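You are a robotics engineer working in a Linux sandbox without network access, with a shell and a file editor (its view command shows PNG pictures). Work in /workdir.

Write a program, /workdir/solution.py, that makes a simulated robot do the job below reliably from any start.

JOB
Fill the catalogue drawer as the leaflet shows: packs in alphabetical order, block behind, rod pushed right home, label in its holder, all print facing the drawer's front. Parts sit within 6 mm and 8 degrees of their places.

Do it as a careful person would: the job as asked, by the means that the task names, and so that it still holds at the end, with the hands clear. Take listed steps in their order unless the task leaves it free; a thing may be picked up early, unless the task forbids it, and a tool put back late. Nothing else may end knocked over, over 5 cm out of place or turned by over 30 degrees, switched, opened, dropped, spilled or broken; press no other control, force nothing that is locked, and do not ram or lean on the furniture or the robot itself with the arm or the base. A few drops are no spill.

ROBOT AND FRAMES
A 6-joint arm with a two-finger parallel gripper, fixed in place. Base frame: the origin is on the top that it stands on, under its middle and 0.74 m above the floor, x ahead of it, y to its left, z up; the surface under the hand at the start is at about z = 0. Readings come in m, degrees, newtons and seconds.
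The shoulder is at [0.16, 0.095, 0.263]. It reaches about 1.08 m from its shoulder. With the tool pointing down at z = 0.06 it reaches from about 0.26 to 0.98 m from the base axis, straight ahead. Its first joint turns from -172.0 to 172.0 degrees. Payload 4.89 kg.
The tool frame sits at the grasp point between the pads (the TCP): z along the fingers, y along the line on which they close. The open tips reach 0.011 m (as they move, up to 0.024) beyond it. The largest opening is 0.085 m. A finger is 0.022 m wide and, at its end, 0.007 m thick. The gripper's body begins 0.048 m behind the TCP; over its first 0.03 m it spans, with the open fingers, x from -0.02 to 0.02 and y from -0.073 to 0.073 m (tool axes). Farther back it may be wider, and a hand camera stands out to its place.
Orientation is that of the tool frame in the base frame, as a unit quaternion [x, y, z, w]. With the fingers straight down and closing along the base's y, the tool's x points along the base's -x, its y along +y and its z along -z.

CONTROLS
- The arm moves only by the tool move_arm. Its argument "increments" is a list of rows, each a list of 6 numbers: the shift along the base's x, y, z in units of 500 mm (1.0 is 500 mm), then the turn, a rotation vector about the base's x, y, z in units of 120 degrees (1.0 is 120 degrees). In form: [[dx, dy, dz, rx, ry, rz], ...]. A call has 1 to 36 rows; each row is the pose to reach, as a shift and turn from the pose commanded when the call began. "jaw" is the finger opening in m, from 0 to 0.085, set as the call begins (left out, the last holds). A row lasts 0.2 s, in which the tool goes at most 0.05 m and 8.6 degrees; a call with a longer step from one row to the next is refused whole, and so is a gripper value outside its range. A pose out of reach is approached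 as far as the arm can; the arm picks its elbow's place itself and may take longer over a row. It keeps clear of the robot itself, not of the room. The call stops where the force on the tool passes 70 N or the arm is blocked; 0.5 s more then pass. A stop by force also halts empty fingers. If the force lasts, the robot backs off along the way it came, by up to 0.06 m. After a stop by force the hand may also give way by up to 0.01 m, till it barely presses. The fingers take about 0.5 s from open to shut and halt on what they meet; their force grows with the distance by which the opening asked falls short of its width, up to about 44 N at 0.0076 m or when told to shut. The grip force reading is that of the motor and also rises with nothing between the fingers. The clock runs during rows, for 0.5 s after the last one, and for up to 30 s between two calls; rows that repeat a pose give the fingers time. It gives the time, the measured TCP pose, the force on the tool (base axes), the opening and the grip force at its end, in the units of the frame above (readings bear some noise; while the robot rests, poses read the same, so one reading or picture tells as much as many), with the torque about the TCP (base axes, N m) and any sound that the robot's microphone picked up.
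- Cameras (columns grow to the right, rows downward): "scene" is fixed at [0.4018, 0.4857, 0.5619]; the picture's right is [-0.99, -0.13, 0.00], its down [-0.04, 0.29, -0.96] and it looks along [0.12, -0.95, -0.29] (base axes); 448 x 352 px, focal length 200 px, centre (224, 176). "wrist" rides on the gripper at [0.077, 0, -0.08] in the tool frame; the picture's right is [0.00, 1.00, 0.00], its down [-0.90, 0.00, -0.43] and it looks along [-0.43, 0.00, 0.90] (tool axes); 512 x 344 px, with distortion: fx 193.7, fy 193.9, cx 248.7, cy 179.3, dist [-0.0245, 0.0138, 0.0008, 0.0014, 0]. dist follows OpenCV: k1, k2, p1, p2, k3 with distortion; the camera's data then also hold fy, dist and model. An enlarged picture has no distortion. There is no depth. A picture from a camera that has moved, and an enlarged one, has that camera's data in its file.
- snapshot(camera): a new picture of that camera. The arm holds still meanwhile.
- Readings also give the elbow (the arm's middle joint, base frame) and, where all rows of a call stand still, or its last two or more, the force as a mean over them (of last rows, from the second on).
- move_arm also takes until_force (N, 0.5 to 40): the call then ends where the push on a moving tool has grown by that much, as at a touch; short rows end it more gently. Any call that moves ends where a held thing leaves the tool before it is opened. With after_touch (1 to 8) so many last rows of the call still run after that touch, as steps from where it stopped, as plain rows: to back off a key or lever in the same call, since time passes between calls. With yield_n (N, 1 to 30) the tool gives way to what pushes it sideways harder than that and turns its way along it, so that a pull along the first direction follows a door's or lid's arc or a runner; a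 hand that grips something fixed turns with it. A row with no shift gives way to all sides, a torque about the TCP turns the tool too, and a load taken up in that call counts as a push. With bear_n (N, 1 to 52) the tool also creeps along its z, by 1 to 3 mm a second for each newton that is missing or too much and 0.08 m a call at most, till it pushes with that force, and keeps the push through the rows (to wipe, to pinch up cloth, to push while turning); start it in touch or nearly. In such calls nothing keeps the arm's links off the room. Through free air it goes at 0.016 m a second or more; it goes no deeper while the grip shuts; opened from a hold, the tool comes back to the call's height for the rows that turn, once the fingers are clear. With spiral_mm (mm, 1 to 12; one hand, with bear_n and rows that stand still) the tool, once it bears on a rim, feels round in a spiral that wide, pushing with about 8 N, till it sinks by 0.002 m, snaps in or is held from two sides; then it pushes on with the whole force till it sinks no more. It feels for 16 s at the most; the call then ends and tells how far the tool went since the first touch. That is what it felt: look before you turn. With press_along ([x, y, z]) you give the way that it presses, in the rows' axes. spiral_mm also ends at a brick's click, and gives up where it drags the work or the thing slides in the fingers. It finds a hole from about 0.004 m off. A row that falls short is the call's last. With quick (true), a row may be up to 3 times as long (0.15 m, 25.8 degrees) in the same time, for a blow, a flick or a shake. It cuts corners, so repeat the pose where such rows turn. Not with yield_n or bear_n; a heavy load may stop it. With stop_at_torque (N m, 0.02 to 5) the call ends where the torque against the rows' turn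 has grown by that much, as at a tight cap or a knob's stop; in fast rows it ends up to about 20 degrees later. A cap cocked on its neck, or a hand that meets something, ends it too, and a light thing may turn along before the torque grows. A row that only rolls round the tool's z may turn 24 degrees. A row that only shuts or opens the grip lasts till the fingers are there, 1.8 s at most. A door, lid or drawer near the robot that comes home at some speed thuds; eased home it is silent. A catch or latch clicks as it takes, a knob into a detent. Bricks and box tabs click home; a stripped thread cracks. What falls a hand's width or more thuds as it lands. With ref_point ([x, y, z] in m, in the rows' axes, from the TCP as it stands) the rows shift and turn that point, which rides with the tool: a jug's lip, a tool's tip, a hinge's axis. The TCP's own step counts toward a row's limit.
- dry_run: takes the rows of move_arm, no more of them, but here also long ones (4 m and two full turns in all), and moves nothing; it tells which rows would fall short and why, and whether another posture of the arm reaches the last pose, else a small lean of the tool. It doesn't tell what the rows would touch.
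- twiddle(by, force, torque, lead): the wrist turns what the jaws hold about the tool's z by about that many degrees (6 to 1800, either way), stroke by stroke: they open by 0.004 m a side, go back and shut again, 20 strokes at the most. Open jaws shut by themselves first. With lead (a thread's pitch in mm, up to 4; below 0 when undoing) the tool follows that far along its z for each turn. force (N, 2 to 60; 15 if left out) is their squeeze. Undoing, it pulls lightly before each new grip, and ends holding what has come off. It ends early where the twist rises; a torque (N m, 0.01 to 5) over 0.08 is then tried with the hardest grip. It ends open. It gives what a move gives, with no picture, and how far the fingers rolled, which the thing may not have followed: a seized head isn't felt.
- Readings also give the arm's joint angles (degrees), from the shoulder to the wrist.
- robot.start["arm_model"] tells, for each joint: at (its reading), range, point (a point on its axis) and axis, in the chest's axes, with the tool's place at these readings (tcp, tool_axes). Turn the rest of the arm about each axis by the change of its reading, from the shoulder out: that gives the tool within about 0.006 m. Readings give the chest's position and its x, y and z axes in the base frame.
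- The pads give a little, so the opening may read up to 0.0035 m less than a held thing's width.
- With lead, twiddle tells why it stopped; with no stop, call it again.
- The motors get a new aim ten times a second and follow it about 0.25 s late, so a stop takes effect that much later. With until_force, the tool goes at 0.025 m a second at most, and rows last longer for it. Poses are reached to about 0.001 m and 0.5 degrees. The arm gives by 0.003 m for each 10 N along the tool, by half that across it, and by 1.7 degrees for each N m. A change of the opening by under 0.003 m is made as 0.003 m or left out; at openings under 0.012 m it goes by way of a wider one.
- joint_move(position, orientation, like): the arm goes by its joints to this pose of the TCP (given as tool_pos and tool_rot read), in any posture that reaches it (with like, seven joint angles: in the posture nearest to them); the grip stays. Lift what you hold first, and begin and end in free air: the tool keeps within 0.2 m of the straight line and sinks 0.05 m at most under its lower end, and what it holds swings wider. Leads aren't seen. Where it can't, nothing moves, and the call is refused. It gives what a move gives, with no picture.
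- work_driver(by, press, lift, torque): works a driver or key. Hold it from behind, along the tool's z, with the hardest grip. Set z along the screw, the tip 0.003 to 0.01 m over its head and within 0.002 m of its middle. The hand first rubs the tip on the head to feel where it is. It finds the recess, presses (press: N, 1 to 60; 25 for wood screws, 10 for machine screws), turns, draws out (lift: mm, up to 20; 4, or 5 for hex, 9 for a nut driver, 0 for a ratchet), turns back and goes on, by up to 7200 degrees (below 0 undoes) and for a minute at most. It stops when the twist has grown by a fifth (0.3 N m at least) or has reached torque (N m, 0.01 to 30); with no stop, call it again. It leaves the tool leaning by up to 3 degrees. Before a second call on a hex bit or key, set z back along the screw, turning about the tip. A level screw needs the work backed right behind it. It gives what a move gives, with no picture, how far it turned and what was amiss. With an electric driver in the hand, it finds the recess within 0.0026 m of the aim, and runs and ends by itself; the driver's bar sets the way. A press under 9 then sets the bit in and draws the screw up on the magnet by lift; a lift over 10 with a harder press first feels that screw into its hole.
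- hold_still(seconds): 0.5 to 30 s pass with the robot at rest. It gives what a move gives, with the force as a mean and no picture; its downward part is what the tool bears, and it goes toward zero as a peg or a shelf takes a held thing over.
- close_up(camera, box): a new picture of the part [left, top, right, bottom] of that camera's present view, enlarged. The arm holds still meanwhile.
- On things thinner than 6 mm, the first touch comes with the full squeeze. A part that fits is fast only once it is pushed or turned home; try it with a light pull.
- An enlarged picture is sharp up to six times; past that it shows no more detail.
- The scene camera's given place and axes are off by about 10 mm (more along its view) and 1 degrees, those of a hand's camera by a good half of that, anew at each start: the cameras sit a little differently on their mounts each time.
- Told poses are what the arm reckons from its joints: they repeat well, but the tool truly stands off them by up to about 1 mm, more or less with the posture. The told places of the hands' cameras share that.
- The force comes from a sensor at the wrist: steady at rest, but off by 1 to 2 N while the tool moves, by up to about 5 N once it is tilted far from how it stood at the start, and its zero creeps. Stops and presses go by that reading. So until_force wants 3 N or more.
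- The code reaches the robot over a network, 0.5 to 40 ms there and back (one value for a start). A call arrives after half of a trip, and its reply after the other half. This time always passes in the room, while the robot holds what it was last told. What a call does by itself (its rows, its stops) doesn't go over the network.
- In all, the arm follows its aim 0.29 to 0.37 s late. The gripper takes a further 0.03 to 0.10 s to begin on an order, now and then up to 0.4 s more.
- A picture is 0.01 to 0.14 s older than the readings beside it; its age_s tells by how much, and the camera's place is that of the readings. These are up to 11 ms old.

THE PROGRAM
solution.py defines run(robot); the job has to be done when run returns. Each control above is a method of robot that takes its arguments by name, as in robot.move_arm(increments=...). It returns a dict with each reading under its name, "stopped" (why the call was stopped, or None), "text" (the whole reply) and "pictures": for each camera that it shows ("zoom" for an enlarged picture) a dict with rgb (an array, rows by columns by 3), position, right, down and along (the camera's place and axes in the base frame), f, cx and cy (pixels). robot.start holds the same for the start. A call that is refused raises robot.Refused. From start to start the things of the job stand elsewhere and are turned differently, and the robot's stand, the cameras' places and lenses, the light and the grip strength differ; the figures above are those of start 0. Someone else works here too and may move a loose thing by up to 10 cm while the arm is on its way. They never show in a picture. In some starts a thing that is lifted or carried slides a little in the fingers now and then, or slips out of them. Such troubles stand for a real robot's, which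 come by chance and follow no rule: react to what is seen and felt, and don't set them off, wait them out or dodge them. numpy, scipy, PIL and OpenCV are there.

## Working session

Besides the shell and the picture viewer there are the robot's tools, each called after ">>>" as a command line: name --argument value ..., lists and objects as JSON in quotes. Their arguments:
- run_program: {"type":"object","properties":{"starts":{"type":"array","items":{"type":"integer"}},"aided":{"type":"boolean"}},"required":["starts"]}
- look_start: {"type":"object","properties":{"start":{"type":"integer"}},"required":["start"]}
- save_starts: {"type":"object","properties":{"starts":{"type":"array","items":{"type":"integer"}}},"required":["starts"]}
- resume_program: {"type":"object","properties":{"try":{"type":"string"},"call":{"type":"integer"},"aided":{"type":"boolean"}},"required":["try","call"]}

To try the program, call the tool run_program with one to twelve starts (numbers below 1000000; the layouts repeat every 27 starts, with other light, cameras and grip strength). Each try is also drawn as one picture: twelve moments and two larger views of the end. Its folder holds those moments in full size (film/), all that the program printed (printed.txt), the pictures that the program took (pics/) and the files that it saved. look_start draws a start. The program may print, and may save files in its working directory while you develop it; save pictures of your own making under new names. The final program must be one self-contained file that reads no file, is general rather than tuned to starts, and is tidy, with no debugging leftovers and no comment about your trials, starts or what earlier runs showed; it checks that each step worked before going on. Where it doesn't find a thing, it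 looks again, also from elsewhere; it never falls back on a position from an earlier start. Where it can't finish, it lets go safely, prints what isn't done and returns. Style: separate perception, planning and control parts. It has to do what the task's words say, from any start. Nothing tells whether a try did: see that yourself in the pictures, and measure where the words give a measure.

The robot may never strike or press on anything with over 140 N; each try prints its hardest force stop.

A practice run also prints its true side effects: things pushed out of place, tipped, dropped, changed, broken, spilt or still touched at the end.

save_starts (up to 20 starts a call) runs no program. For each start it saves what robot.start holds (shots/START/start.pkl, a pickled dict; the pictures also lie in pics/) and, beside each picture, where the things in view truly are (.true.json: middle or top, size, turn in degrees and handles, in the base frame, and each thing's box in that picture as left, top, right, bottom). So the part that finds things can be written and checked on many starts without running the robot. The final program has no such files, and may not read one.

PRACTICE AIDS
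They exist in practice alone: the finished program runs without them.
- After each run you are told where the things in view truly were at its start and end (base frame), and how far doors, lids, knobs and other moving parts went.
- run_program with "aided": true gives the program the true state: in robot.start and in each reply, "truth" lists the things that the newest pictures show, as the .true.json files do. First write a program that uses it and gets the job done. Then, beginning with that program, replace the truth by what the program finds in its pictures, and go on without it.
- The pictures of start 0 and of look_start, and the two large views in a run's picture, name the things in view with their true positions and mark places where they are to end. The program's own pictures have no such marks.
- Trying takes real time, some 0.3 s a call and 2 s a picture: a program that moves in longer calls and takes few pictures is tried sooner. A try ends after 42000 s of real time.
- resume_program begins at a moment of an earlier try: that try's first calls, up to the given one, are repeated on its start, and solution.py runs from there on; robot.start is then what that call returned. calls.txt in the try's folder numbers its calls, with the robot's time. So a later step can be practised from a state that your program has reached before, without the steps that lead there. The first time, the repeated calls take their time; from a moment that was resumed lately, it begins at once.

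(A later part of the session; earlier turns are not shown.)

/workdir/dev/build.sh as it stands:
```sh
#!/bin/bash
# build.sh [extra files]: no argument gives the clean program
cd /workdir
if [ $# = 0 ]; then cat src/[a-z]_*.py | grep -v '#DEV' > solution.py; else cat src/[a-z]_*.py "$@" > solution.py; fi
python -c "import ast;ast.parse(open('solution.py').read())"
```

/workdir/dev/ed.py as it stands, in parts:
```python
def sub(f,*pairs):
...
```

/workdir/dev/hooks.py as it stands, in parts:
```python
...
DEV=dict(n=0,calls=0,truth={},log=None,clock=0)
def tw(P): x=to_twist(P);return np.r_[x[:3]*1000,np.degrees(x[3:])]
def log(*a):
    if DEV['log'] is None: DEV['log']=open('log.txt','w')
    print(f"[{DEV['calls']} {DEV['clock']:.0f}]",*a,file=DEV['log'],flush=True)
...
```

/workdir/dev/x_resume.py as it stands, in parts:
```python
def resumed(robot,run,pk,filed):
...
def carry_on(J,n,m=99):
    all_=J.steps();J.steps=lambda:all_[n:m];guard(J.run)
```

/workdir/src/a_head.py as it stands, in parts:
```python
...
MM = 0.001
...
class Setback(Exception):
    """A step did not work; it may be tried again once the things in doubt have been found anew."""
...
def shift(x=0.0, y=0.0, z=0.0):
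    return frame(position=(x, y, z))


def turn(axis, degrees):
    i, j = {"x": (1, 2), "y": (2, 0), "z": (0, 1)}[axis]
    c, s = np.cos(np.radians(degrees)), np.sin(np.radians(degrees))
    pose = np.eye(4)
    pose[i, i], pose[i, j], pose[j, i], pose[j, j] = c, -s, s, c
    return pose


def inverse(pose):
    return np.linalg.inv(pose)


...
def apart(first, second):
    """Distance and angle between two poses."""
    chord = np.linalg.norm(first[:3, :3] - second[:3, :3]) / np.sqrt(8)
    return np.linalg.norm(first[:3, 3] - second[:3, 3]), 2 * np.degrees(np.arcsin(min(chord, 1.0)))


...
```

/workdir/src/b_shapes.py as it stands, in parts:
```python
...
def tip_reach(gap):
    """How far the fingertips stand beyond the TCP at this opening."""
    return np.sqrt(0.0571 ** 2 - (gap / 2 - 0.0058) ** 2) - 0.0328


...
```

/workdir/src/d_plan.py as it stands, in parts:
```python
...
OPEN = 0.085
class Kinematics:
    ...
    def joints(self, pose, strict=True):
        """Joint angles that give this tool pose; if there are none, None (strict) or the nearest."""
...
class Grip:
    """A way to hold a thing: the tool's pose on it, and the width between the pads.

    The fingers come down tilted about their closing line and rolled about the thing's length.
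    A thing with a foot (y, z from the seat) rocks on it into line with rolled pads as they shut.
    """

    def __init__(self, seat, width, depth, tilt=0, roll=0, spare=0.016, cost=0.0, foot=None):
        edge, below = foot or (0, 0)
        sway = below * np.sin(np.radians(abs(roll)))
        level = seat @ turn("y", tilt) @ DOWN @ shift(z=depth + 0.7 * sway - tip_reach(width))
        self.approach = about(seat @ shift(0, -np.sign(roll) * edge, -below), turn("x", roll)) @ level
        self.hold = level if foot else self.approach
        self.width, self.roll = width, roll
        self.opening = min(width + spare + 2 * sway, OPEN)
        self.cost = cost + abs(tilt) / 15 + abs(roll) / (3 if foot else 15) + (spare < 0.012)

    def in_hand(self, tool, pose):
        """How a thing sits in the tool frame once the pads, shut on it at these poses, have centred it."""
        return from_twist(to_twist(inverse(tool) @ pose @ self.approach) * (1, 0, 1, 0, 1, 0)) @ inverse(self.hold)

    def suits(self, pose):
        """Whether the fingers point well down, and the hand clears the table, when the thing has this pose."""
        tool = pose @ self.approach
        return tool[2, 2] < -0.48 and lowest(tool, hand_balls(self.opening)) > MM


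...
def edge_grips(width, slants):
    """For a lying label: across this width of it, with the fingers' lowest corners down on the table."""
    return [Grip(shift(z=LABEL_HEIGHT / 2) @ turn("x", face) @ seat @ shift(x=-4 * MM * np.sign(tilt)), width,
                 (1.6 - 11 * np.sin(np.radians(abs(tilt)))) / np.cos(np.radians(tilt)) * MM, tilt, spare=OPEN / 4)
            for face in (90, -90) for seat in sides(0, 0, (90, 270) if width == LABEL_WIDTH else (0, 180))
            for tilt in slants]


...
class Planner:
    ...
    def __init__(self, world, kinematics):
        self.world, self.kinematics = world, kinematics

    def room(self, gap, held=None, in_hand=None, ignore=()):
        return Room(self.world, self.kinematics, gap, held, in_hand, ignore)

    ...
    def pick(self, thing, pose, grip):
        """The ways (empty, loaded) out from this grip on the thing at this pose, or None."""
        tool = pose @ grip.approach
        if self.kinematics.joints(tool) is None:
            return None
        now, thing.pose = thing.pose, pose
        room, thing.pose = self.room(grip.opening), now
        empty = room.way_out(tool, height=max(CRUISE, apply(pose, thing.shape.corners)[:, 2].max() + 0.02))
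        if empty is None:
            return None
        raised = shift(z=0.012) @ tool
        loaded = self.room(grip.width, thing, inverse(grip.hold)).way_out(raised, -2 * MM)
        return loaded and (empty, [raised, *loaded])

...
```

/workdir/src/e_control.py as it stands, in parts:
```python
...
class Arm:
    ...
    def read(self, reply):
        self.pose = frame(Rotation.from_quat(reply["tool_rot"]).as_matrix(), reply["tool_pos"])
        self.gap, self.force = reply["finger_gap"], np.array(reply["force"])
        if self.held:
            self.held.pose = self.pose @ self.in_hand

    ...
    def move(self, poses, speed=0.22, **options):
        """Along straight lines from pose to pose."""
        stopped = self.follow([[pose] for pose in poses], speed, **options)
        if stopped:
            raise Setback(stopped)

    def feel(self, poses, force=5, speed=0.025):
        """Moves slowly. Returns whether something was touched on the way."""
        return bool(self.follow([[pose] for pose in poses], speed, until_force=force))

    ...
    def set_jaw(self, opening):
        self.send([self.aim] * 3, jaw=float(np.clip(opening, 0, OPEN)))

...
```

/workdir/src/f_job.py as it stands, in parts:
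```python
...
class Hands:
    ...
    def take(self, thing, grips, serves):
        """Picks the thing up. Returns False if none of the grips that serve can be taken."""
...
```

```bash
cd /workdir && cat src/f_job.py
```

```text
# ============================================================================
# The job
# ============================================================================

IN_SLOT = (0.004, 0.018, 0, 0, 0, 0.06)  # how far from its slot a part is looked for, as a twist


class Hands:
    """Picks things up, carries them and puts them down."""

    def __init__(self, world, planner, arm, scout):
        self.world, self.planner, self.arm, self.scout = world, planner, arm, scout

    def grasp(self, thing, grip, way):
        """Comes down this way and shuts the fingers on the thing."""
        arm = self.arm
        arm.move(way[:1], jaw=grip.opening)
        if arm.feel([*way, thing.pose @ grip.approach]):
            raise Setback(f"the fingers met something on the way to the {thing.name}", thing)
        arm.set_jaw(0)
        log('gripped', thing.name, arm.gap, arm.force)  #DEV
        if not max(0.45 * grip.width, grip.width - 4 * MM) < arm.gap < grip.width + 4 * MM:
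            arm.set_jaw(grip.opening)
            raise Setback(f"the fingers missed the {thing.name}", thing)

    def take(self, thing, grips, serves):
        """Picks the thing up. Returns False if none of the grips that serve can be taken."""
        arm, planner = self.arm, self.planner
        for _ in range(4):
            grip = planner.choose_grip(arm.aim, thing, thing.pose, grips, serves)
            if grip is None:
                return False
            planned = thing.pose
            arm.spread()
            arm.go(planner.pick(thing, planned, grip)[0][-1])
            self.scout.confirm(thing)
            ways = planner.pick(thing, thing.pose, grip)
            if ways and apart(planned, thing.pose)[1] < 20:
                self.grasp(thing, grip, ways[0][::-1])
                arm.held, arm.grip, arm.in_hand = thing, grip, grip.in_hand(arm.pose, thing.pose)
                arm.move(ways[1], 0.08)
                return True
        raise Setback(f"the {thing.name} cannot be reached", thing)

    def let_go(self, opening):
        self.arm.held = None
        self.arm.set_jaw(opening)

    def set_down(self, spot):
        arm, thing = self.arm, self.arm.held
        empty, loaded = self.planner.pick(thing, spot, arm.grip)
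        arm.go(loaded[-1])
        if thing is not self.world.label:
            self.scout.check_hand()
        arm.feel([*loaded[::-1], spot @ inverse(arm.in_hand)])
        self.let_go(arm.grip.opening)
        thing.pose = spot
        arm.move(empty, 0.08)

    def put_aside(self):
        """Sets what is held down on the nearest free spot."""
        arm, thing = self.arm, self.arm.held
        stances = [shift(z=drop) @ stance for stance in sum(stages(self.world, thing), ()) for drop in (0, 6 * MM)]
        for spot in self.planner.spots(thing, list(filter(arm.grip.suits, stances))[:1], 0.04):
            if self.planner.pick(thing, spot, arm.grip):
                self.set_down(spot)
                thing.lose()
                return
        raise Setback(f"there is no room for the {thing.name}")

    def drag(self, thing):
        """Draws a thing that no grip can reach into the open, with the shut fingertips on its top."""
        arm, plan = self.arm, self.planner.drag(thing)
        if plan is None:
            raise Setback(f"the {thing.name} cannot be reached", thing)
        way, offset = plan
        arm.go(way[0])
        arm.set_jaw(0)
        arm.feel(way[1:], 4, 0.012)
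        log('DRAG', offset * 1000, arm.force)  #DEV
        arm.send([frame(position=offset * share) @ arm.aim for share in np.linspace(0, 1, 20)], bear_n=6)
        arm.move([shift(z=0.03) @ arm.aim], 0.05)

    def fetch(self, thing, grips, course):
        """Gets the thing into the hand so that it can follow its course, if need be by way of other spots."""
        serves = functools.cache(lambda grip: self.planner.delivers(thing, grip, course))
        for _ in range(5):
            if thing is self.world.label:
                self.scout.check_print()
            if self.take(thing, [grip for grip in grips if grip.suits(thing.pose)], serves):
                return
            detour = self.planner.detour(thing, list(filter(serves, plainest(grips, 12))))
            if detour is None:
                self.drag(thing)
            elif self.take(thing, detour[0], bool):
                self.set_down(detour[1])
            self.scout.locate(thing)
        raise Setback(f"the {thing.name} cannot be picked up where it lies", thing)

    def take_hold(self, thing, grips):
        """Grips a part that sits in the drawer, without lifting it. Returns the grip."""
        arm = self.arm
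        for grip in sorted(grips, key=lambda grip: grip.cost + self.planner.travel(arm.aim, thing.pose @ grip.hold)):
            way = self.planner.room(grip.opening, ignore=[thing]).way_out(thing.pose @ grip.approach, -MM)
            if way:
                arm.go(way[-1])
                self.grasp(thing, grip, way[::-1])
                return grip
        raise Setback(f"the {thing.name} cannot be reached", self.world.drawer)

    def push(self, thing, courses, force):
        """Pushes a part in the drawer to its stop with the shut fingers."""
        arm, poses = self.arm, self.planner.push(thing, courses)
        if poses is None:
            raise Setback(f"the {thing.name} cannot be reached", self.world.drawer)
        arm.go(poses[0])
        arm.set_jaw(0)
        if arm.feel(poses[:-1]):
            raise Setback(f"the fingers met something on the way to the {thing.name}", self.world.drawer)
        arm.feel(poses[-1:], force, 0.008)
        log('pushed', arm.force @ self.world.drawer.pose[:3, :3], tw(inverse(poses[-1]) @ arm.pose))  #DEV
        arm.move(poses[-2::-1], 0.08)

    def feed(self, length, unloaded):
        """Moves the held rod on into the drawer, giving way to what presses it sideways."""
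        arm, axes = self.arm, self.world.drawer.pose[:3, :3]
        start, offset = arm.aim, np.zeros(3)
        for offset[1] in np.linspace(0, length, 2 + int(length / 0.014))[1:]:
            stuck = arm.feel([frame(position=axes @ offset) @ start], 7, 0.012)
            load = (arm.force - unloaded) @ axes
            log('feed', load, offset * 1000)  #DEV
            offset += 0.3 * MM * (load - load.clip(-0.8, 0.8))
            if stuck:
                break

    def slide_drawer(self, spot):
        arm, drawer = self.arm, self.world.drawer
        plan = self.planner.slide(spot)
        if plan is None:
            raise Setback("there is no free way to slide the drawer", drawer)
        grip, poses = plan
        arm.spread()
        arm.go(shift(z=0.09) @ drawer.pose @ grip.approach)
        self.scout.confirm(drawer)
        self.grasp(drawer, grip, [shift(z=0.03) @ drawer.pose @ grip.approach])
        stopped = arm.follow([[pose @ grip.hold for pose in poses[1:]]], 0.025)
        self.world.put(drawer, upright(arm.pose @ inverse(grip.hold)))
        self.let_go(grip.opening)
        arm.move([shift(z=0.09) @ arm.aim], 0.08)
        self.scout.confirm(drawer)
        if stopped:
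            raise Setback(stopped, drawer)


class Job:
    """The leaflet's steps. Each checks its result and can be begun again after a setback."""

    def __init__(self, robot):
        self.robot, self.world = robot, World()
        self.planner = Planner(self.world, Kinematics(robot.start))
        self.arm = Arm(robot, self.planner)
        self.scout = Scout(robot, self.world, self.planner, self.arm)
        self.hands = Hands(self.world, self.planner, self.arm, self.scout)
        self.drawer_home = None

    def make_room(self, is_handy):
        """Slides the drawer to where the arm can work on it."""
        if not is_handy():
            if self.drawer_home is None:
                self.drawer_home = self.world.drawer.pose
            self.hands.slide_drawer(self.planner.handy_spot(is_handy))

    def aimed(self, course):
        """The tool poses at which the held thing follows this course."""
        return [self.world.drawer.pose @ step @ inverse(self.arm.in_hand) for step in course]

    def check_hand(self):
        thing = self.arm.held
        if not self.scout.check_hand():
            self.hands.put_aside()
            raise Setback(f"the {thing.name} sat badly in the fingers", thing)

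    def bring(self, thing, grips, course):
        """Holds the thing at the start of its course, and sees that the drawer is there."""
        if self.arm.held is not thing:
            self.make_room(lambda: self.planner.can_deliver(thing, grips, course))
            self.hands.fetch(thing, grips, course)
        self.arm.go(self.aimed(course)[0])
        self.scout.confirm(self.world.drawer)

    def is_in_slot(self, thing, rank):
        """Near enough for the next part to nudge it home. The block may face either way."""
        distance, angle = apart(thing.pose, self.world.drawer.pose @ slot(rank))
        return distance < (11 if rank else 19) * MM and (angle < 6 or thing is self.world.block and angle > 174)

    def stand_in_drawer(self, rank):
        """Files the pack of this rank, or after the packs the block."""
        arm, world = self.arm, self.world
        thing = [*world.packs, world.block][rank]
        grips, course = (block_grips(), block_course()) if thing is world.block else (pack_grips(), pack_course(rank))
        if arm.held or not self.is_in_slot(thing, rank):
            self.bring(thing, grips, course)
            self.check_hand()
            poses = self.aimed(course)
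            if arm.feel(poses) and apart(arm.pose, poses[-1])[0] > 4 * MM:
                arm.move(poses[:1], 0.05)
                raise Setback(f"the {thing.name} met something on its way in")
            self.hands.let_go(arm.grip.width + 4 * MM)
            thing.pose = world.drawer.pose @ slot(rank)
            arm.move([arm.aim @ shift(z=-0.035)], 0.03)
        self.scout.view_drawer(apply(slot(rank), thing.shape.middle))
        if self.scout.measure(thing, slot(rank), IN_SLOT) is None or not self.is_in_slot(thing, rank):
            raise Setback(f"the {thing.name} does not stand in its place", thing)
        world.filed.append(thing)

    def start_rod(self):
        """Puts the rod's point through the hole in the front."""
        arm, rod, drawer = self.arm, self.world.rod, self.world.drawer
        course = rod_course()
        if not arm.held:
            self.make_room(self.planner.can_thread)
        self.bring(rod, rod_grips(), course)
        arm.move(self.aimed(course)[1:2])
        if arm.feel(self.aimed(course)[2:3]):
            raise Setback("the rod met something before the drawer")
        self.check_hand()
        before, axes = self.aimed(course)[3], drawer.pose[:3, :3]
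        for across, up in trials((0, -3, 3), (0, -3, 3, -6, 6), 2.5):
            aside = shift(y=across) @ about(shift(z=0.018), turn("y", np.degrees(up / ROD_HALF)))
            arm.settle(before @ aside, apply(arm.in_hand, (ROD_HALF, 0, 0)), -4 * MM * axes[:, 1])
            outside, unloaded = arm.aim, arm.force
            log('settled', tw(inverse(drawer.pose @ course[3]) @ rod.pose))  #DEV
            if self.rod_enters(unloaded):
                self.hands.feed(ROD_STARTED - self.world.rod_depth, unloaded)
                self.hands.let_go(0.014)
                self.world.filed.append(rod)
                arm.move([frame(position=axes @ (0, -0.01, 0.03)) @ arm.aim], 0.03)
                return
            arm.move([outside], 0.02)
        arm.move(self.aimed(course)[2:3], 0.05)
        self.hands.put_aside()
        raise Setback("the rod does not find the hole", drawer, rod)

    def rod_enters(self, unloaded):
        """Pushes the rod at the front. It is in the hole if it goes on lightly, or holds against a light pull."""
        arm, world, forward = self.arm, self.world, self.world.drawer.pose[:3, 1]
        arm.feel([frame(position=0.012 * forward) @ arm.aim], 3, 0.006)
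        log('touch', world.rod_depth * 1000, (arm.force - unloaded) @ world.drawer.pose[:3, :3])  #DEV
        if world.rod_depth < 3.5 * MM:
            return False
        self.hands.feed(0.016 - world.rod_depth, unloaded)
        push = (unloaded - arm.force) @ forward
        arm.move([frame(position=-0.004 * forward) @ arm.aim], 0.01)
        log('pull', (arm.force - unloaded) @ world.drawer.pose[:3, :3])  #DEV
        return push < 2.5 or (arm.force - unloaded) @ forward > 1.2

    def see_rod(self):
        """How far the rod is seen to be in. While most of it is out, it hangs a little."""
        depth = self.world.rod_depth
        self.scout.view_drawer((0, (depth - ROD_HOME) / 2, HOLE_HEIGHT), (0.45 * (depth > 0.13), -0.15, 1))
        hole = shift(x=ROD_HALF - depth + INNER_FRONT / 2)
        place = rod_at(depth, DROOP * (depth < 0.12))
        if self.scout.measure(self.world.rod, place, [0.025, 0.001, 0, 0, 0, 0.05], hole) is None:
            raise Setback("the rod is not to be seen in its hole", self.world.drawer)
        return self.world.rod_depth

    def thread_rod(self):
        """Holds the rod level by its knob and feeds it through the packs into the block."""
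        arm, rod, drawer = self.arm, self.world.rod, self.world.drawer
        depth = self.see_rod()
        if depth > ROD_THREADED - 8 * MM:
            return
        grip = self.hands.take_hold(rod, [grip for grip in knob_grips() if self.planner.delivers(rod, grip, knob_course()[1:])])
        unloaded = arm.force
        arm.move([drawer.pose @ rod_at(depth) @ grip.hold], 0.01)
        self.hands.feed(ROD_THREADED + 2 * MM - depth, unloaded)
        rod.pose = arm.pose @ inverse(grip.hold)
        self.hands.let_go(grip.width + 8 * MM)
        arm.move([frame(position=-0.015 * drawer.pose[:3, 1]) @ arm.aim], 0.03)
        if self.see_rod() < ROD_THREADED - 8 * MM:
            raise Setback("the rod is stuck on its way through the packs")

    def push_rod(self):
        world = self.world
        self.hands.push(world.rod, push_courses(), 8)
        world.rod.pose = world.drawer.pose @ rod_at(ROD_HOME)
        if self.see_rod() < ROD_HOME - 1.5 * MM:
            raise Setback("the rod is not right home")

    def close_up_packs(self):
        """The rod takes the packs along; moving the block forward brings them back to their places."""
        arm, world, drawer = self.arm, self.world, self.world.drawer
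        for slack in np.array([1.5, 2.5, 3.5, 4.5]) * MM:
            self.scout.view_drawer(drawer.shape.middle)
            first, last = (self.scout.measure(world.packs[rank], slot(rank), IN_SLOT) for rank in (0, 4))
            if first is None or last is None:
                raise Setback("the packs are not to be seen in the drawer", drawer)
            if first[1, 3] < 4 * MM:
                return
            world.block.pose = drawer.pose @ slot(4) @ shift(y=last[1, 3] + PACK_THICKNESS)
            grip = self.hands.take_hold(world.block, follower_grips())
            arm.feel([frame(position=-(first[1, 3] + slack) * drawer.pose[:3, 1]) @ arm.aim], 9, 0.004)
            log('closed', arm.force @ drawer.pose[:3, :3], arm.gap)  #DEV
            self.hands.let_go(grip.opening)
            self.scout.view_drawer(drawer.shape.middle)
            self.push_rod()
        raise Setback("the packs stand too far back")

    def insert_label(self):
        arm, label, drawer = self.arm, self.world.label, self.world.drawer
        course = label_course()
        self.bring(label, label_grips() if abs(label.pose[2, 2]) > 0.97 else lying_label_grips(), course)
        over, inside = self.aimed(course)[1:]
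        axes = drawer.pose[:3, :2]
        for across, back in trials((0, -2.5, 2.5, -5, 5, -7.5, 7.5), (-1, -2.5), 0.7):
            aside = frame(position=axes @ (across, back))
            arm.move([aside @ over], 0.03)
            arm.feel([aside @ inside], 3, 0.006)
            for reach in np.array([2, 2.8, 1, 0]) * MM:
                log('inserted', tw(inverse(drawer.pose @ course[2]) @ label.pose), arm.force @ drawer.pose[:3, :3])  #DEV
                if arm.pose[2, 3] < inside[2, 3] + 13 * MM:
                    arm.feel([shift(z=inside[2, 3] - arm.aim[2, 3]) @ arm.aim], 5, 0.006)
                if arm.pose[2, 3] < inside[2, 3] + 8 * MM:
                    self.hands.let_go(arm.grip.width + 8 * MM)
                    self.world.filed.append(label)
                    arm.move([shift(z=0.02) @ arm.aim], 0.03)
                    return
                arm.rub(axes, (reach, reach))
            arm.move([shift(z=over[2, 3] - arm.aim[2, 3]) @ arm.aim], 0.02)
        raise Setback("the label does not go into its holder", drawer)

    def seat_label(self):
        """Presses the label down if it has not slid down by itself."""
        label = self.world.label
        for _ in range(3):
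            self.scout.view_drawer(apply(LABEL_PLACE, label.shape.middle), (0, -0.6, 1))
            offset = self.scout.measure(label, shift(z=0.009) @ LABEL_PLACE, [0.002, 0, 0.012, 0, 0.05, 0])
            if offset is None:
                raise Setback("the label is not to be seen in its holder", self.world.drawer)
            if offset[2, 3] + 0.009 < 2.5 * MM:
                return
            self.hands.push(label, press_courses(), 8)
        raise Setback("the label does not go down in its holder")

    def restore_drawer(self):
        """Slides the drawer back to where it stood."""
        drawer = self.world.drawer
        if self.drawer_home is not None:
            middle = frame(position=drawer.shape.middle)
            distance, angle = apart(drawer.pose @ middle, self.drawer_home @ middle)
            if distance > 0.03 or angle > 20:
                self.hands.slide_drawer(self.drawer_home)

    def inspect(self):
        """Looks the filled drawer over, and sets right what has shifted."""
        self.close_up_packs()
        if self.see_rod() < ROD_HOME - 1.5 * MM:
            self.push_rod()
        self.seat_label()

    def withdraw(self):
        """Puts down what is still held and takes the hand clear."""
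        if self.arm.held:
            self.hands.put_aside()
        self.arm.rise()

    def persist(self, step, *needed):
        """Carries a step out; after a setback, finds what is in doubt and tries again."""
        in_doubt = []
        for attempts_left in range(9, -1, -1):
            try:
                while in_doubt := in_doubt or [thing for thing in needed if thing.pose is None]:
                    if in_doubt[0] not in self.world.filed and in_doubt[0] is not self.arm.held:
                        self.scout.locate(in_doubt[0])
                    del in_doubt[0]
                return step()
            except Setback as setback:
                in_doubt += [thing for thing in setback.in_doubt if thing not in in_doubt]
                if not attempts_left:
                    raise

    def steps(self):
        """What is to be done, in order: its name, how, and the things that it needs."""
        world = self.world
        return [("finding the things", self.scout.survey),
                ("calibrating the camera", self.scout.calibrate),
                ("finding the rod and the label", self.scout.find_small_things),
                *[(f"filing the {thing.name}", functools.partial(self.stand_in_drawer, rank), thing)
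                  for rank, thing in enumerate([*world.packs, world.block])],
                ("starting the rod", self.start_rod, world.rod),
                ("threading the rod", self.thread_rod),
                ("pushing the rod home", self.push_rod),
                ("closing up the packs", self.close_up_packs),
                ("inserting the label", self.insert_label, world.label),
                ("seating the label", self.seat_label),
                ("putting the drawer back", self.restore_drawer),
                ("the last check", self.inspect)]

    def run(self):
        left = self.steps()
        try:
            while left:
                self.persist(*left[0][1:])
                del left[0]
            print("The drawer is filled.")
        except Setback as setback:
            print(f"Gave up because {setback}. Not done: {', '.join(step[0] for step in left)}.")
        try:
            self.persist(self.withdraw)
        except Setback as setback:
            print(f"The hand could not be cleared because {setback}.")


def run(robot):
    Job(robot).run()
```

```bash
cd /workdir && cat dev/hooks.py dev/x_main.py dev/x_chaos.py dev/x_resume.py dev/ed.py dev/l.sh; ls runs | tail -30
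```

```text
# ---- development hooks
import pickle,time,sys
np.set_printoptions(precision=2,suppress=True,linewidth=200)
NAMES={'drawer':'oak catalogue drawer','block':'follower block','rod':'brass card rod','rod rest':'rod rest','label':'drawer label','label stand':'slotted label stand','leaflet':'catalogue leaflet',**{f'{c} pack':f'{c} card pack' for c in PACK_COLOURS}}
DEV=dict(n=0,calls=0,truth={},log=None,clock=0)
def tw(P): x=to_twist(P);return np.r_[x[:3]*1000,np.degrees(x[3:])]
def log(*a):
    if DEV['log'] is None: DEV['log']=open('log.txt','w')
    print(f"[{DEV['calls']} {DEV['clock']:.0f}]",*a,file=DEV['log'],flush=True)
def tr(name):
    t=DEV['truth'].get(NAMES[name]);return '' if t is None else f"T{np.array(t['centre'])*1000} y{t['yaw']} t{t['tilt']}"
def draw(shot,items,tag,solids=()):
    im=cv2.resize(np.clip(shot.rgb,0,255).astype('u1'),None,fx=2,fy=2,interpolation=cv2.INTER_CUBIC)
    for shape,pose in items:
        a=Aspect(shot,shape,pose,solids)
        for u in (shot.project(apply(pose,a.points))+.5)*2-.5: cv2.circle(im,tuple(np.round(u*16).astype(int)),14,(0,255,0),-1,cv2.LINE_AA,4)
    cv2.imwrite(f"v{DEV['calls']:03d}_{tag.replace(' ','_')}.jpg",im[...,::-1])
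class Spy:
    def __init__(s,r):
        s.r=r;s.start=r.start;s.Refused=r.Refused
        for t in r.start.get('truth') or []: DEV['truth'][t['name']]=t
    def __getattr__(s,n):
        def f(**k):
            r=getattr(s.r,n)(**k);DEV['calls']+=1;DEV['clock']=r.get('clock',DEV['clock']);DEV['reply']=r
            for t in r.get('truth') or []: DEV['truth'][t['name']]=t
            if r.get('stopped'): log('STOP',r['stopped'],r.get('force'),r.get('tool_pos'),r.get('finger_gap'))
            for l in r['text'].split('\n'):
                if any(w in l.lower() for w in('sound','heard','thud','click')): log('SOUND',l)
            return r
        return f
def wrap_(cls,name,after=None,before=None):
    old=getattr(cls,name)
    def f(s,*a,**k):
        b=before(s,*a,**k) if before else None
        r=old(s,*a,**k)
        if after: after(s,r,b,*a,**k)
        return r
    setattr(cls,name,f)
def _shot(s,r,b,*a,**k):
    DEV['shot']=r;p=list(DEV['reply']['pictures'].values())[0]
    pickle.dump(dict(pic=p,tool=r.tool,gap=s.arm.gap,offset=s.lens.offset,tone=s.lens.table_tone,poses={t.name:t.pose for t in s.world.things},in_hand=s.arm.in_hand,held=s.arm.held and s.arm.held.name,truth=DEV['reply'].get('truth')),open(f"s{DEV['calls']:03d}.pkl",'wb'))
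wrap_(Scout,'shoot',_shot)
def rel(*names):
    T=DEV['truth'];d=T.get(NAMES['drawer'])
    if not d: return ''
    D=shift(*d['centre'][:2])@turn('z',d['yaw'])@shift(y=-.0777)
    return ' '.join(f"R{np.round(apply(inverse(D),T[NAMES[n]]['centre'])*1000,1)} y{wrap(T[NAMES[n]]['yaw']-d['yaw'])} t{T[NAMES[n]]['tilt']}" for n in names if NAMES[n] in T)
def _acc(s,r,b,thing,shots,poses,*a):
    P=thing.pose if r else poses[0];sh,so=s.world.figure(thing)
    log(('accept' if r else 'REJECT')+'3'*(len(shots)>1),thing.name,np.sort([f[0] for f in DEV['fits']])[::-1][:3],apply(P,thing.shape.middle)*1000,round(bearing(P[:3,0]),1),*([P[2,:3]] if P[2,2]<.999 else []),tr(thing.name))
    for i,shot in enumerate(shots): draw(shot,[(sh,P)],thing.name+('' if r else '_no')+(str(i) if len(shots)>1 else ''),so)
wrap_(Scout,'adopt',_acc)
def _hand(s,r,b,*a):
    sc,shots,H=DEV['hand'];th=s.arm.held
    log('hand',th.name,round(sc,2),tw(s.arm.grip.hold@H),'gap',s.arm.gap,apply(s.arm.pose@H,th.shape.middle)*1000,'nom',apply(s.arm.pose@inverse(s.arm.grip.hold),th.shape.middle)*1000,tr(th.name));[draw(x,[(th.shape,s.arm.pose@H)],'hand'+'2'*i) for i,x in enumerate(shots)]
wrap_(Scout,'check_hand',_hand)
wrap_(Job,'persist',None,lambda s,step,*a:log('STEP',getattr(step,'__name__',None) or step.args,'cpu',round(time.process_time())))
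wrap_(Hands,'slide_drawer',None,lambda s,spot:log('SLIDE',tw(inverse(s.world.drawer.pose@shift(y=.078))@spot@shift(y=.078)),'cpu',round(time.process_time())))
wrap_(Hands,'set_down',None,lambda s,spot:log('SETDOWN',s.arm.held.name,spot[:3,3],spot[2,:3]))
_si=Setback.__init__
def _sb(s,*a): _si(s,*a);log('SETBACK',a[0])
Setback.__init__=_sb
_run=run
def guard(f):
    import traceback
    t0=time.time()
    try: f()
    except Exception as e: log(traceback.format_exc());print('CRASH',repr(e))
    log('END real',round(time.time()-t0),'cpu',round(time.process_time()),rel(*[c+' pack' for c in PACK_COLOURS],'block','rod','label'))
def run(robot): guard(lambda:_run(Spy(robot)))
# practice only: lets go of carried things on purpose
import random
CHAOS=dict(p=0.8,left={},seen=set(),only=None,span=45)
_send=Arm.send
def _csend(s,rows,**k):
    t=s.held
    if t and 'until_force' not in k and 'jaw' not in k and (not CHAOS['only'] or t.name in CHAOS['only']):
        if t.name not in CHAOS['seen']:
            CHAOS['seen'].add(t.name)
            if random.random()<CHAOS['p']: CHAOS['left'][t.name]=random.randint(7,CHAOS['span'])
        n=CHAOS['left'].get(t.name)
        if n is not None:
            if n<=len(rows):
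                del CHAOS['left'][t.name];_send(s,rows[:max(n,1)]);log('CHAOS',t.name,t.middle*1000)
                _send(s,[s.aim]*3,jaw=min(s.gap+.012,.085));_send(s,[s.aim]*3,jaw=0);return 'chaos'
            CHAOS['left'][t.name]=n-len(rows)
    return _send(s,rows,**k)
Arm.send=_csend
def resumed(robot,run,pk,filed):
    import glob
    robot=Spy(robot);k=int(run.split('start')[1])
    d=pickle.load(open(f'/workdir/runs/{run}/s{pk:03d}.pkl','rb'))
    first=next(x for x in (pickle.load(open(f,'rb')) for f in sorted(glob.glob(f'/workdir/runs/*_start{k}/s00[23].pkl'))) if x['pic'].get('dist') is not None)
    robot.start={**pickle.load(open(f'/workdir/shots/{k%27}/start.pkl','rb')),**robot.start,'pictures':{'wrist':first['pic']}}
    J=Job(robot);J.scout.lens.mounts=[inverse(first['tool'])@Lens.told_pose(first['pic'])];J.scout.lens.offset=d['offset'];J.scout.lens.table_tone=d['tone'];W=J.world
    for t in W.things: t.pose=d['poses'][t.name]
    W.filed=[*W.packs,W.block,W.rod,W.label][:filed]
    e=next(x for x in (pickle.load(open(f,'rb')) for f in sorted(glob.glob(f'/workdir/runs/*_start{k}/s03*.pkl'))[::-1]))
    W.table=ConvexHull([apply(e['poses'][t.name],t.shape.middle)[:2] for t in W.things if e['poses'][t.name] is not None]).equations
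    return J
def carry_on(J,n,m=99):
    all_=J.steps();J.steps=lambda:all_[n:m];guard(J.run)
def sub(f,*pairs):
    f='/workdir/'+f;s=open(f).read()
    for a,b in pairs:
        if isinstance(a,tuple):
            i=s.index(a[0]);j=s.index(a[1],i) if a[1] else len(s);s=s[:i]+b+s[j:]
        else:
            assert s.count(a)==1,(f,a,s.count(a));s=s.replace(a,b)
    open(f,'w').write(s)
#!/bin/bash
# l.sh run from-call to-call [pattern]
awk -v a=${2:-0} -v b=${3:-9999} '{n=substr($1,2)+0; if(n>=a&&n<=b)print}' /workdir/runs/$1/log.txt | grep -E "${4:-.}" | sed 's/the force on the tool changed.*got/touch/; s/; the commanded pose[^[]*//; s/  */ /g; s/\[ /[/g; s/stopped in //' | cut -c1-200
022_start0
022_start1
022_start11
022_start9
023_start0
023_start11
023_start22
023_start9
024_start13
024_start2
024_start22
024_start9
025_start9
026_start9
027_start9
028_start9
029_start9
030_start9
031_start9
032_start9
033_start9
034_start9
035_start9
036_start12
036_start14
036_start5
036_start6
037_start6
038_start14
039_start14
```

```bash
cd /workdir && dev/l.sh 039_start14 0 9999 | grep -v '^\[[0-9 ]*\] accept drawer' | head -90
```

```text
[0 0] STEP insert_label cpu 0
[4 1037] REJECT label [0.14 0.11] [260.32 -203.56 1. ] 92.7 [0. -1. 0.] T[344. 151. 97.] y-169.0 t32
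[6 1041] REJECT label [0.17 0.15 0.1 ] [214.22 -102.78 22. ] -122.6 T[344. 151. 97.] y-169.0 t32
[8 1045] REJECT label [0.16 0.15 0.14] [191.64 -50.43 1. ] -89.9 [0. 1. 0.] T[344. 151. 97.] y-169.0 t32
[10 1047] accept label [0.48 0.45 0.32] [159.01 -139.7 1. ] 90.2 [-0. 1. 0.] T[344. 151. 97.] y-169.0 t32
[16 1058] REJECT3 label [0.26] [161.13 -150.43 5.81] 89.9 [-0.02 1. -0.03] T[344. 151. 97.] y-169.0 t32
[16 1058] askew at [190. -90. 120.]
[16 1058] REJECT3 label [] [171.4 -101.78 122.42] 68.4 [0.7 0.35 0.62] T[344. 151. 97.] y-169.0 t32
[23 1104] askew at [330. 150. 110.]
[23 1104] accept3 label [0.78 0.78 0.78] [343.57 151.32 97.61] -168.8 [0.53 0.01 0.85] T[344. 151. 97.] y-169.0 t32
[25 1137] accept label [0.8] [343.61 151.15 97.62] -168.8 [0.53 0. 0.85] T[344. 151. 97.] y-169.0 t32
[27 1140] accept label [0.32] [344.1 151.13 97.62] -168.8 [0.53 0. 0.85] T[344. 151. 97.] y-169.0 t32
[30 1148] gripped label 0.002 [0.1 0.8 1.8]
[31 1151] SETDOWN label [0.34 0.09 0. ] [0. -0.24 0.97]
[38 1170] REJECT label [0.16] [343.63 88.96 17.52] -168.9 [-0. -0.24 0.97] T[347. 77. 1.] y-169.0 t90
[42 1176] REJECT label [0.1 0.08 0.06] [259.25 -210.11 22. ] -87.8 T[347. 77. 1.] y-169.0 t90
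[44 1180] accept label [0.69 0.69 0.64] [345.71 78.37 1.01] -168.9 [0. -1. -0.] T[347. 77. 1.] y-169.0 t90
[50 1190] accept3 label [0.8] [345.78 77.28 -0.55] -168.9 [0.02 -1. -0.01] T[347. 77. 1.] y-169.0 t90
[52 1194] accept label [0.65] [345.58 77.51 1.01] -168.9 [0. -1. 0.] T[347. 77. 1.] y-169.0 t90
[54 1198] accept label [0.66] [345.81 78.01 1.02] -168.9 [0. -1. 0.] T[347. 77. 1.] y-169.0 t90
[57 1209] STOP row 2: the force on the tool passed its limit at 70 N (the readings are from after the stop)[-1.3, -1.2, 1.1] [0.3481, 0.0671, 0.0226] 0.058
[57 1209] gripped label 0.058 [-1.3 -1.2 1.1]
[59 1215] STOP row 9: the held thing left the tool[-1.2, -1.6, 0.2] [0.3602, 0.0421, 0.1648] 0.0
[59 1215] SETBACK the label slipped out of the fingers
[64 1224] REJECT label [0.14 0.14] [259.29 -205.83 22. ] 92.3 T[356. 46. 1.] y-121.0 t90
[66 1227] accept label [0.63 0.58 0.53] [354.69 46.27 1.01] -121.2 [0. -1. 0.] T[356. 46. 1.] y-121.0 t90
[72 1238] accept3 label [0.81] [354.65 45.54 0.74] -121.2 [-0.01 -1. -0.02] T[356. 46. 1.] y-121.0 t90
[74 1242] accept label [0.75] [354.33 46.12 1.02] -121.4 [0. -1. 0.] T[356. 46. 1.] y-121.0 t90
[76 1244] accept label [0.62] [354.2 45.77 1.03] -121.2 [0. -1. 0.] T[356. 46. 1.] y-121.0 t90
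[79 1255] gripped label 0.058 [-0.6 -0.9 4.8]
[83 1266] STOP row 4: the held thing left the tool[-1.9, -1.1, 1.3] [0.3524, 0.1298, 0.1409] 0.0
[83 1266] SETBACK the label slipped out of the fingers
[89 1277] REJECT label [0.14 0.14] [259.94 -205.19 1. ] 92.3 [0. -1. 0.] T[337. 174. 95.] y-11.0 t114
[91 1280] REJECT label [0.15 0.12 0.1 ] [205.06 -113.52 22. ] 57.3 T[337. 174. 95.] y-11.0 t114
[93 1282] REJECT label [0.24 0.22 0.12] [175.31 -143.08 22. ] -89.4 T[337. 174. 95.] y-11.0 t114
[95 1287] REJECT label [] [484.81 219.94 22. ] 87.0 T[337. 174. 95.] y-11.0 t114
[101 1297] askew at [340. 170. 120.]
[101 1297] accept3 label [0.57 0.57 0.55] [336.02 172.52 93.37] 169.0 [-0.18 0.77 -0.61] T[337. 174. 95.] y-11.0 t114
[103 1329] accept label [0.46] [335.63 172.56 93.37] 169.1 [-0.18 0.77 -0.61] T[337. 174. 95.] y-11.0 t114
[105 1332] accept label [0.39] [336.31 173.4 93.38] 168.4 [-0.18 0.77 -0.61] T[337. 174. 95.] y-11.0 t114
[107 1335] accept label [0.49] [337.38 173.11 93.36] -11.2 [0.18 -0.77 -0.61] T[337. 174. 95.] y-11.0 t114
[109 1341] STOP row 17: touch [-0.3, -0.6, 0.5] [0.3338, 0.1783, 0.1173] 0.0797
[109 1341] SETBACK the fingers met something on the way to the label
[113 1347] accept label [0.32] [337.26 175.68 93.36] -10.4 [0.18 -0.77 -0.61] T[337. 175. 95.] y-11.0 t114
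[119 1357] accept3 label [0.68] [336.04 174.89 94.55] -10.5 [0.18 -0.89 -0.41] T[337. 175. 95.] y-11.0 t114
[121 1362] accept label [0.69] [336.38 174.09 94.55] -10.8 [0.18 -0.89 -0.41] T[337. 175. 95.] y-11.0 t114
[123 1365] accept label [0.34] [337.1 174.2 94.56] -10.3 [0.18 -0.89 -0.41] T[337. 175. 95.] y-11.0 t114
[125 1371] STOP row 20: touch [0.8, -0.6, 3.0] [0.3375, 0.1928, 0.121] 0.0792
[125 1371] SETBACK the fingers met something on the way to the label
[129 1377] accept label [0.59] [336.05 174.21 94.57] -10.4 [0.18 -0.89 -0.41] T[337. 175. 95.] y-10.0 t114
[135 1388] accept3 label [0.7] [335.97 174.32 94.51] -10.5 [0.18 -0.92 -0.35] T[337. 175. 95.] y-10.0 t114
[137 1392] accept label [0.66] [336.36 174.39 94.57] -10.6 [0.18 -0.89 -0.41] T[337. 175. 95.] y-10.0 t114
[139 1395] accept label [0.34] [337.17 174.5 94.58] -10.0 [0.18 -0.89 -0.41] T[337. 175. 95.] y-10.0 t114
[141 1401] STOP row 20: touch [0.3, -0.2, 2.4] [0.3376, 0.1931, 0.1209] 0.0792
[141 1401] SETBACK the fingers met something on the way to the label
[145 1408] accept label [0.6] [336.38 174.31 94.59] -10.3 [0.18 -0.89 -0.41] T[337. 175. 95.] y-10.0 t114
[151 1418] accept3 label [0.7] [336.08 174.64 94.89] -10.3 [0.17 -0.89 -0.41] T[337. 175. 95.] y-10.0 t114
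[153 1422] accept label [0.66] [336.39 174.28 94.58] -10.4 [0.18 -0.89 -0.41] T[337. 175. 95.] y-10.0 t114
[155 1425] accept label [0.36] [337.14 174.56 94.6 ] -10.0 [0.18 -0.89 -0.41] T[337. 175. 95.] y-10.0 t114
[157 1431] STOP row 20: touch [0.6, -0.2, 3.0] [0.3376, 0.1929, 0.1206] 0.0792
[157 1431] SETBACK the fingers met something on the way to the label
[161 1438] accept label [0.6] [336.33 174.49 94.6 ] -10.3 [0.18 -0.89 -0.41] T[337. 175. 95.] y-10.0 t114
[167 1448] accept3 label [0.71] [336.15 174.72 94.79] -10.2 [0.17 -0.89 -0.41] T[337. 175. 95.] y-10.0 t114
[169 1453] accept label [0.67] [336.53 174.12 94.6 ] -10.4 [0.18 -0.89 -0.41] T[337. 175. 95.] y-10.0 t114
[171 1456] accept label [0.33] [337.2 174.57 94.62] -9.8 [0.18 -0.89 -0.41] T[337. 175. 95.] y-10.0 t114
[173 1461] STOP row 20: touch [0.8, -0.2, 3.2] [0.3378, 0.1926, 0.1207] 0.0792
[173 1461] SETBACK the fingers met something on the way to the label
[177 1468] accept label [0.59] [336.54 174.48 94.62] -10.2 [0.18 -0.89 -0.41] T[337. 175. 95.] y-10.0 t114
[183 1479] accept3 label [0.67] [336.25 174.82 94.33] -10.3 [0.17 -0.92 -0.36] T[337. 175. 95.] y-10.0 t114
[185 1483] accept label [0.67] [336.36 174. 94.62] -10.2 [0.18 -0.89 -0.41] T[337. 175. 95.] y-10.0 t114
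[187 1486] accept label [0.31] [337.22 174.57 94.63] -10.0 [0.18 -0.89 -0.41] T[337. 175. 95.] y-10.0 t114
[189 1492] STOP row 20: touch [0.2, -0.5, 2.5] [0.3377, 0.1928, 0.1211] 0.0792
[189 1492] SETBACK the fingers met something on the way to the label
[193 1499] accept label [0.63] [336.41 174.33 94.64] -10.2 [0.18 -0.89 -0.41] T[337. 175. 95.] y-10.0 t114
[199 1509] accept3 label [0.69] [336.04 174.58 94.47] -10.4 [0.18 -0.92 -0.36] T[337. 175. 95.] y-10.0 t114
[201 1513] accept label [0.65] [336.5 174.34 94.64] -10.3 [0.18 -0.89 -0.41] T[337. 175. 95.] y-10.0 t114
[203 1516] accept label [0.35] [337.16 174.87 94.66] -9.9 [0.18 -0.89 -0.41] T[337. 175. 95.] y-10.0 t114
[205 1522] STOP row 20: touch [0.8, -0.1, 2.8] [0.338, 0.1931, 0.1209] 0.0792
[205 1522] SETBACK the fingers met something on the way to the label
[209 1529] accept label [0.6] [336.38 174.26 94.66] -10.2 [0.18 -0.89 -0.41] T[337. 175. 95.] y-10.0 t114
[215 1540] accept3 label [0.69] [335.94 174.58 94.44] -10.4 [0.17 -0.91 -0.37] T[337. 175. 95.] y-10.0 t114
[217 1544] accept label [0.66] [336.6 174.07 94.66] -10.2 [0.18 -0.89 -0.41] T[337. 175. 95.] y-10.0 t114
[219 1547] accept label [0.36] [337.06 174.84 94.67] -9.9 [0.18 -0.89 -0.41] T[337. 175. 95.] y-10.0 t114
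[221 1553] STOP row 20: touch [0.4, 0.0, 2.9] [0.3378, 0.1928, 0.1209] 0.0792
[221 1553] SETBACK the fingers met something on the way to the label
[221 1553] STEP withdraw cpu 149
[222 1555] END real 448 cpu 149 R[-0.2 34.9 52. ] y0.0 t0 R[-1.5 59.6 52. ] y0.0 t0 R[-0. 82.8 52. ] y0.0 t0 R[0.6 107.1 52. ] y0.0 t0 R[0.3 131.6 52. ] y0.0 t0 R[-1.8 157.5 54. ] y-180.0 t0 R[0.2 78.
```

```bash
cd /workdir && cat > /tmp/e.py <<'EOF'
exec(open('dev/ed.py').read())
sub('src/d_plan.py',
('''    A thing with a foot (y, z from the seat) rocks on it into line with rolled pads as they shut.
    """

    def __init__(self, seat, width, depth, tilt=0, roll=0, spare=0.016, cost=0.0, foot=None):
''','''    A thing with a foot (y, z from the seat) rocks on it into line with rolled pads as they shut.
    For a thin thing, the fingertips feel their way down to what it lies on.
    """

    def __init__(self, seat, width, depth, tilt=0, roll=0, spare=0.016, cost=0.0, foot=None, thin=False):
'''),
('''        self.width, self.roll = width, roll
''','''        self.width, self.roll, self.thin = width, roll, thin
'''),
('''(1.6 - 11 * np.sin(np.radians(abs(tilt)))) / np.cos(np.radians(tilt)) * MM, tilt, spare=OPEN / 4)''',
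 '''(0.6 - 11 * np.sin(np.radians(abs(tilt)))) / np.cos(np.radians(tilt)) * MM, tilt, thin=True)'''),
('''        self.world, self.kinematics = world, kinematics

    def room(''','''        self.world, self.kinematics = world, kinematics
        self.failed_grasps = []

    def room('''),
('''        if self.kinematics.joints(tool) is None:
            return None
        now,''','''        failures = sum(np.all(np.less(apart(tool, failed), (0.015, 20))) for failed in self.failed_grasps)
        if self.kinematics.joints(tool) is None or failures > 1:
            return None
        now,'''),
)
sub('src/f_job.py',
(('''        arm = self.arm
        arm.move(way[:1], jaw=grip.opening)''','''    def take(self'''),
'''        arm, tool = self.arm, thing.pose @ grip.approach
        self.planner.failed_grasps.append(tool)
        arm.move(way[:1], jaw=grip.opening)
        if arm.feel([*way, tool]) and not (grip.thin and apart(arm.pose, tool)[0] < 3 * MM):
            raise Setback(f"the fingers met something on the way to the {thing.name}", thing)
        if grip.thin:
            arm.set_jaw(grip.width + 8 * MM)
            if arm.feel([shift(z=-6 * MM) @ arm.aim], 3, 0.004):
                arm.move([arm.aim @ shift(z=tip_reach(arm.gap) - tip_reach(grip.width))], 0.01)
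        arm.set_jaw(0)
        log('gripped', thing.name, arm.gap, arm.force, tw(inverse(tool) @ arm.pose))  #DEV
        if not max(0.45 * grip.width, grip.width - 4 * MM) < arm.gap < grip.width + 4 * MM:
            arm.set_jaw(grip.opening)
            raise Setback(f"the fingers missed the {thing.name}", thing)
        self.planner.failed_grasps.pop()

'''),
('range(9, -1, -1)','range(15, -1, -1)'),
)
EOF
python /tmp/e.py; grep -n "label" runs/039_start14/calls.txt | head -3; cat /tmp/x.py; sed -n 1,5p runs/039_start14/calls.txt; wc -l runs/039_start14/calls.txt; ls runs/039_start14/*.pkl | sed -n 20,32p
```

```text
def run(robot):
    J=resumed(robot,'036_start14',449,7);J.world.label.lost_at=np.array([.346,.151,0]);J.drawer_home=shift(.335,.225)@turn('z',101)@shift(y=-.0777);carry_on(J,13)
1 2.3 s move_arm
2 2.3 s snapshot
3 4.4 s move_arm
4 4.5 s snapshot
5 6.6 s move_arm
669 runs/039_start14/calls.txt
runs/039_start14/s050.pkl
runs/039_start14/s052.pkl
runs/039_start14/s054.pkl
runs/039_start14/s062.pkl
runs/039_start14/s064.pkl
runs/039_start14/s066.pkl
runs/039_start14/s068.pkl
runs/039_start14/s070.pkl
runs/039_start14/s072.pkl
runs/039_start14/s074.pkl
runs/039_start14/s076.pkl
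runs/039_start14/s082.pkl
runs/039_start14/s087.pkl
```

```bash
cd /workdir && cat > /tmp/x.py <<'EOF'
def run(robot):
    J=resumed(robot,'039_start14',52,7);J.drawer_home=shift(.335,.225)@turn('z',101)@shift(y=-.0777);carry_on(J,13)
EOF
dev/build.sh dev/hooks.py dev/x_resume.py /tmp/x.py; sed -n 497,502p runs/039_start14/calls.txt
```

```text
497 1190.0 s close_up
498 1194.2 s move_arm
499 1194.2 s close_up
500 1197.9 s move_arm
501 1197.9 s close_up
502 1199.6 s move_arm
```

>>> resume_program --try "039_start14" --call 499 --aided true

```text
start 14: the program crashed; ended at 1194 s after 0 calls; force stops 0; side effects: file pack was dropped, not set down; file rod was dropped, not set down; file pack was dropped, not set down; picture: runs/040_start14/film.png
truly, at the start (base frame, m): oak catalogue drawer middle [0.335, 0.225, 0.048], turned 101.0 degrees; red card pack middle [0.388, -0.005, 0.046], turned -65.0 degrees; yellow card pack middle [0.178, 0.654, 0.046], turned 118.0 degrees; green card pack middle [0.409, 0.463, 0.046], turned -97.0 degrees; blue card pack middle [0.128, 0.399, 0.046], turned 157.0 degrees; purple card pack middle [0.332, 0.621, 0.046], turned -99.0 degrees; follower block middle [0.227, 0.461, 0.048], turned -90.0 degrees; brass card rod middle [0.216, -0.067, 0.02], turned -33.0 degrees; catalogue leaflet middle [0.576, 0.193, 0.133], turned -94.0 degrees
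truly, at the end (base frame, m): oak catalogue drawer middle [0.332, 0.229, 0.048], turned 11.0 degrees; red card pack middle [0.34, 0.187, 0.052], turned 11.0 degrees; yellow card pack middle [0.334, 0.211, 0.052], turned 11.0 degrees; green card pack middle [0.331, 0.234, 0.052], turned 11.0 degrees; blue card pack middle [0.327, 0.258, 0.052], turned 11.0 degrees; purple card pack middle [0.322, 0.282, 0.052], turned 11.0 degrees; follower block middle [0.315, 0.307, 0.054], turned -169.0 degrees; brass card rod middle [0.332, 0.23, 0.016], turned 11.0 degrees; drawer label middle [0.347, 0.077, 0.001], turned -169.0 degrees; catalogue leaflet middle [0.58, 0.194, 0.133], turned -93.0 degrees; rod rest middle [0.216, -0.067, 0.012], turned -123.0 degrees; slotted label stand middle [0.26, -0.209, 0.007], turned -88.0 degrees
Traceback (most recent call last):
  File "solution.py", line 2306, in run
    J=resumed(robot,'039_start14',52,7);J.drawer_home=shift(.335,.225)@turn('z',101)@shift(y=-.0777);carry_on(J,13)
                                                                                                     ~~~~~~~~^^^^^^
  File "solution.py", line 2304, in carry_on
    all_=J.steps();J.steps=lambda:all_[n:m];guard(J.run)
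                                            ^^^^^
NameError: name 'guard' is not defined
```

```bash
cd /workdir && cat > dev/rb.sh <<'EOF'
#!/bin/bash
/workdir/dev/build.sh dev/hooks.py dev/x_main.py dev/x_resume.py "$@" /tmp/x.py
EOF
chmod +x dev/rb.sh; dev/rb.sh
```

```text
(no output)
```

>>> resume_program --try "039_start14" --call 499 --aided true

```text
start 14: the program ran to its end; ended at 1281 s after 45 calls; force stops 0; side effects: file pack was dropped, not set down; file rod was dropped, not set down; file pack was dropped, not set down; picture: runs/041_start14/film.png
truly, at the start (base frame, m): oak catalogue drawer middle [0.335, 0.225, 0.048], turned 101.0 degrees; red card pack middle [0.388, -0.005, 0.046], turned -65.0 degrees; yellow card pack middle [0.178, 0.654, 0.046], turned 118.0 degrees; green card pack middle [0.409, 0.463, 0.046], turned -97.0 degrees; blue card pack middle [0.128, 0.399, 0.046], turned 157.0 degrees; purple card pack middle [0.332, 0.621, 0.046], turned -99.0 degrees; follower block middle [0.227, 0.461, 0.048], turned -90.0 degrees; brass card rod middle [0.216, -0.067, 0.02], turned -33.0 degrees; catalogue leaflet middle [0.576, 0.193, 0.133], turned -94.0 degrees
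truly, at the end (base frame, m): oak catalogue drawer middle [0.334, 0.227, 0.048], turned 100.0 degrees; red card pack middle [0.377, 0.234, 0.052], turned 99.0 degrees; yellow card pack middle [0.353, 0.229, 0.052], turned 99.0 degrees; green card pack middle [0.329, 0.226, 0.052], turned 99.0 degrees; blue card pack middle [0.306, 0.223, 0.052], turned 99.0 degrees; purple card pack middle [0.282, 0.218, 0.052], turned 99.0 degrees; follower block middle [0.257, 0.212, 0.054], turned -80.0 degrees; brass card rod middle [0.334, 0.227, 0.016], turned 100.0 degrees; drawer label middle [0.412, 0.24, 0.081], turned 100.0 degrees; catalogue leaflet middle [0.58, 0.194, 0.133], turned -93.0 degrees
The drawer is filled.
```

```bash
cd /workdir && dev/build.sh && grep -nE "log\(|draw\(|DEV" solution.py
```

```text
563:        red, green, blue = np.moveaxis(np.log(rgb + 8), -1, 0)
2157:    def withdraw(self):
```

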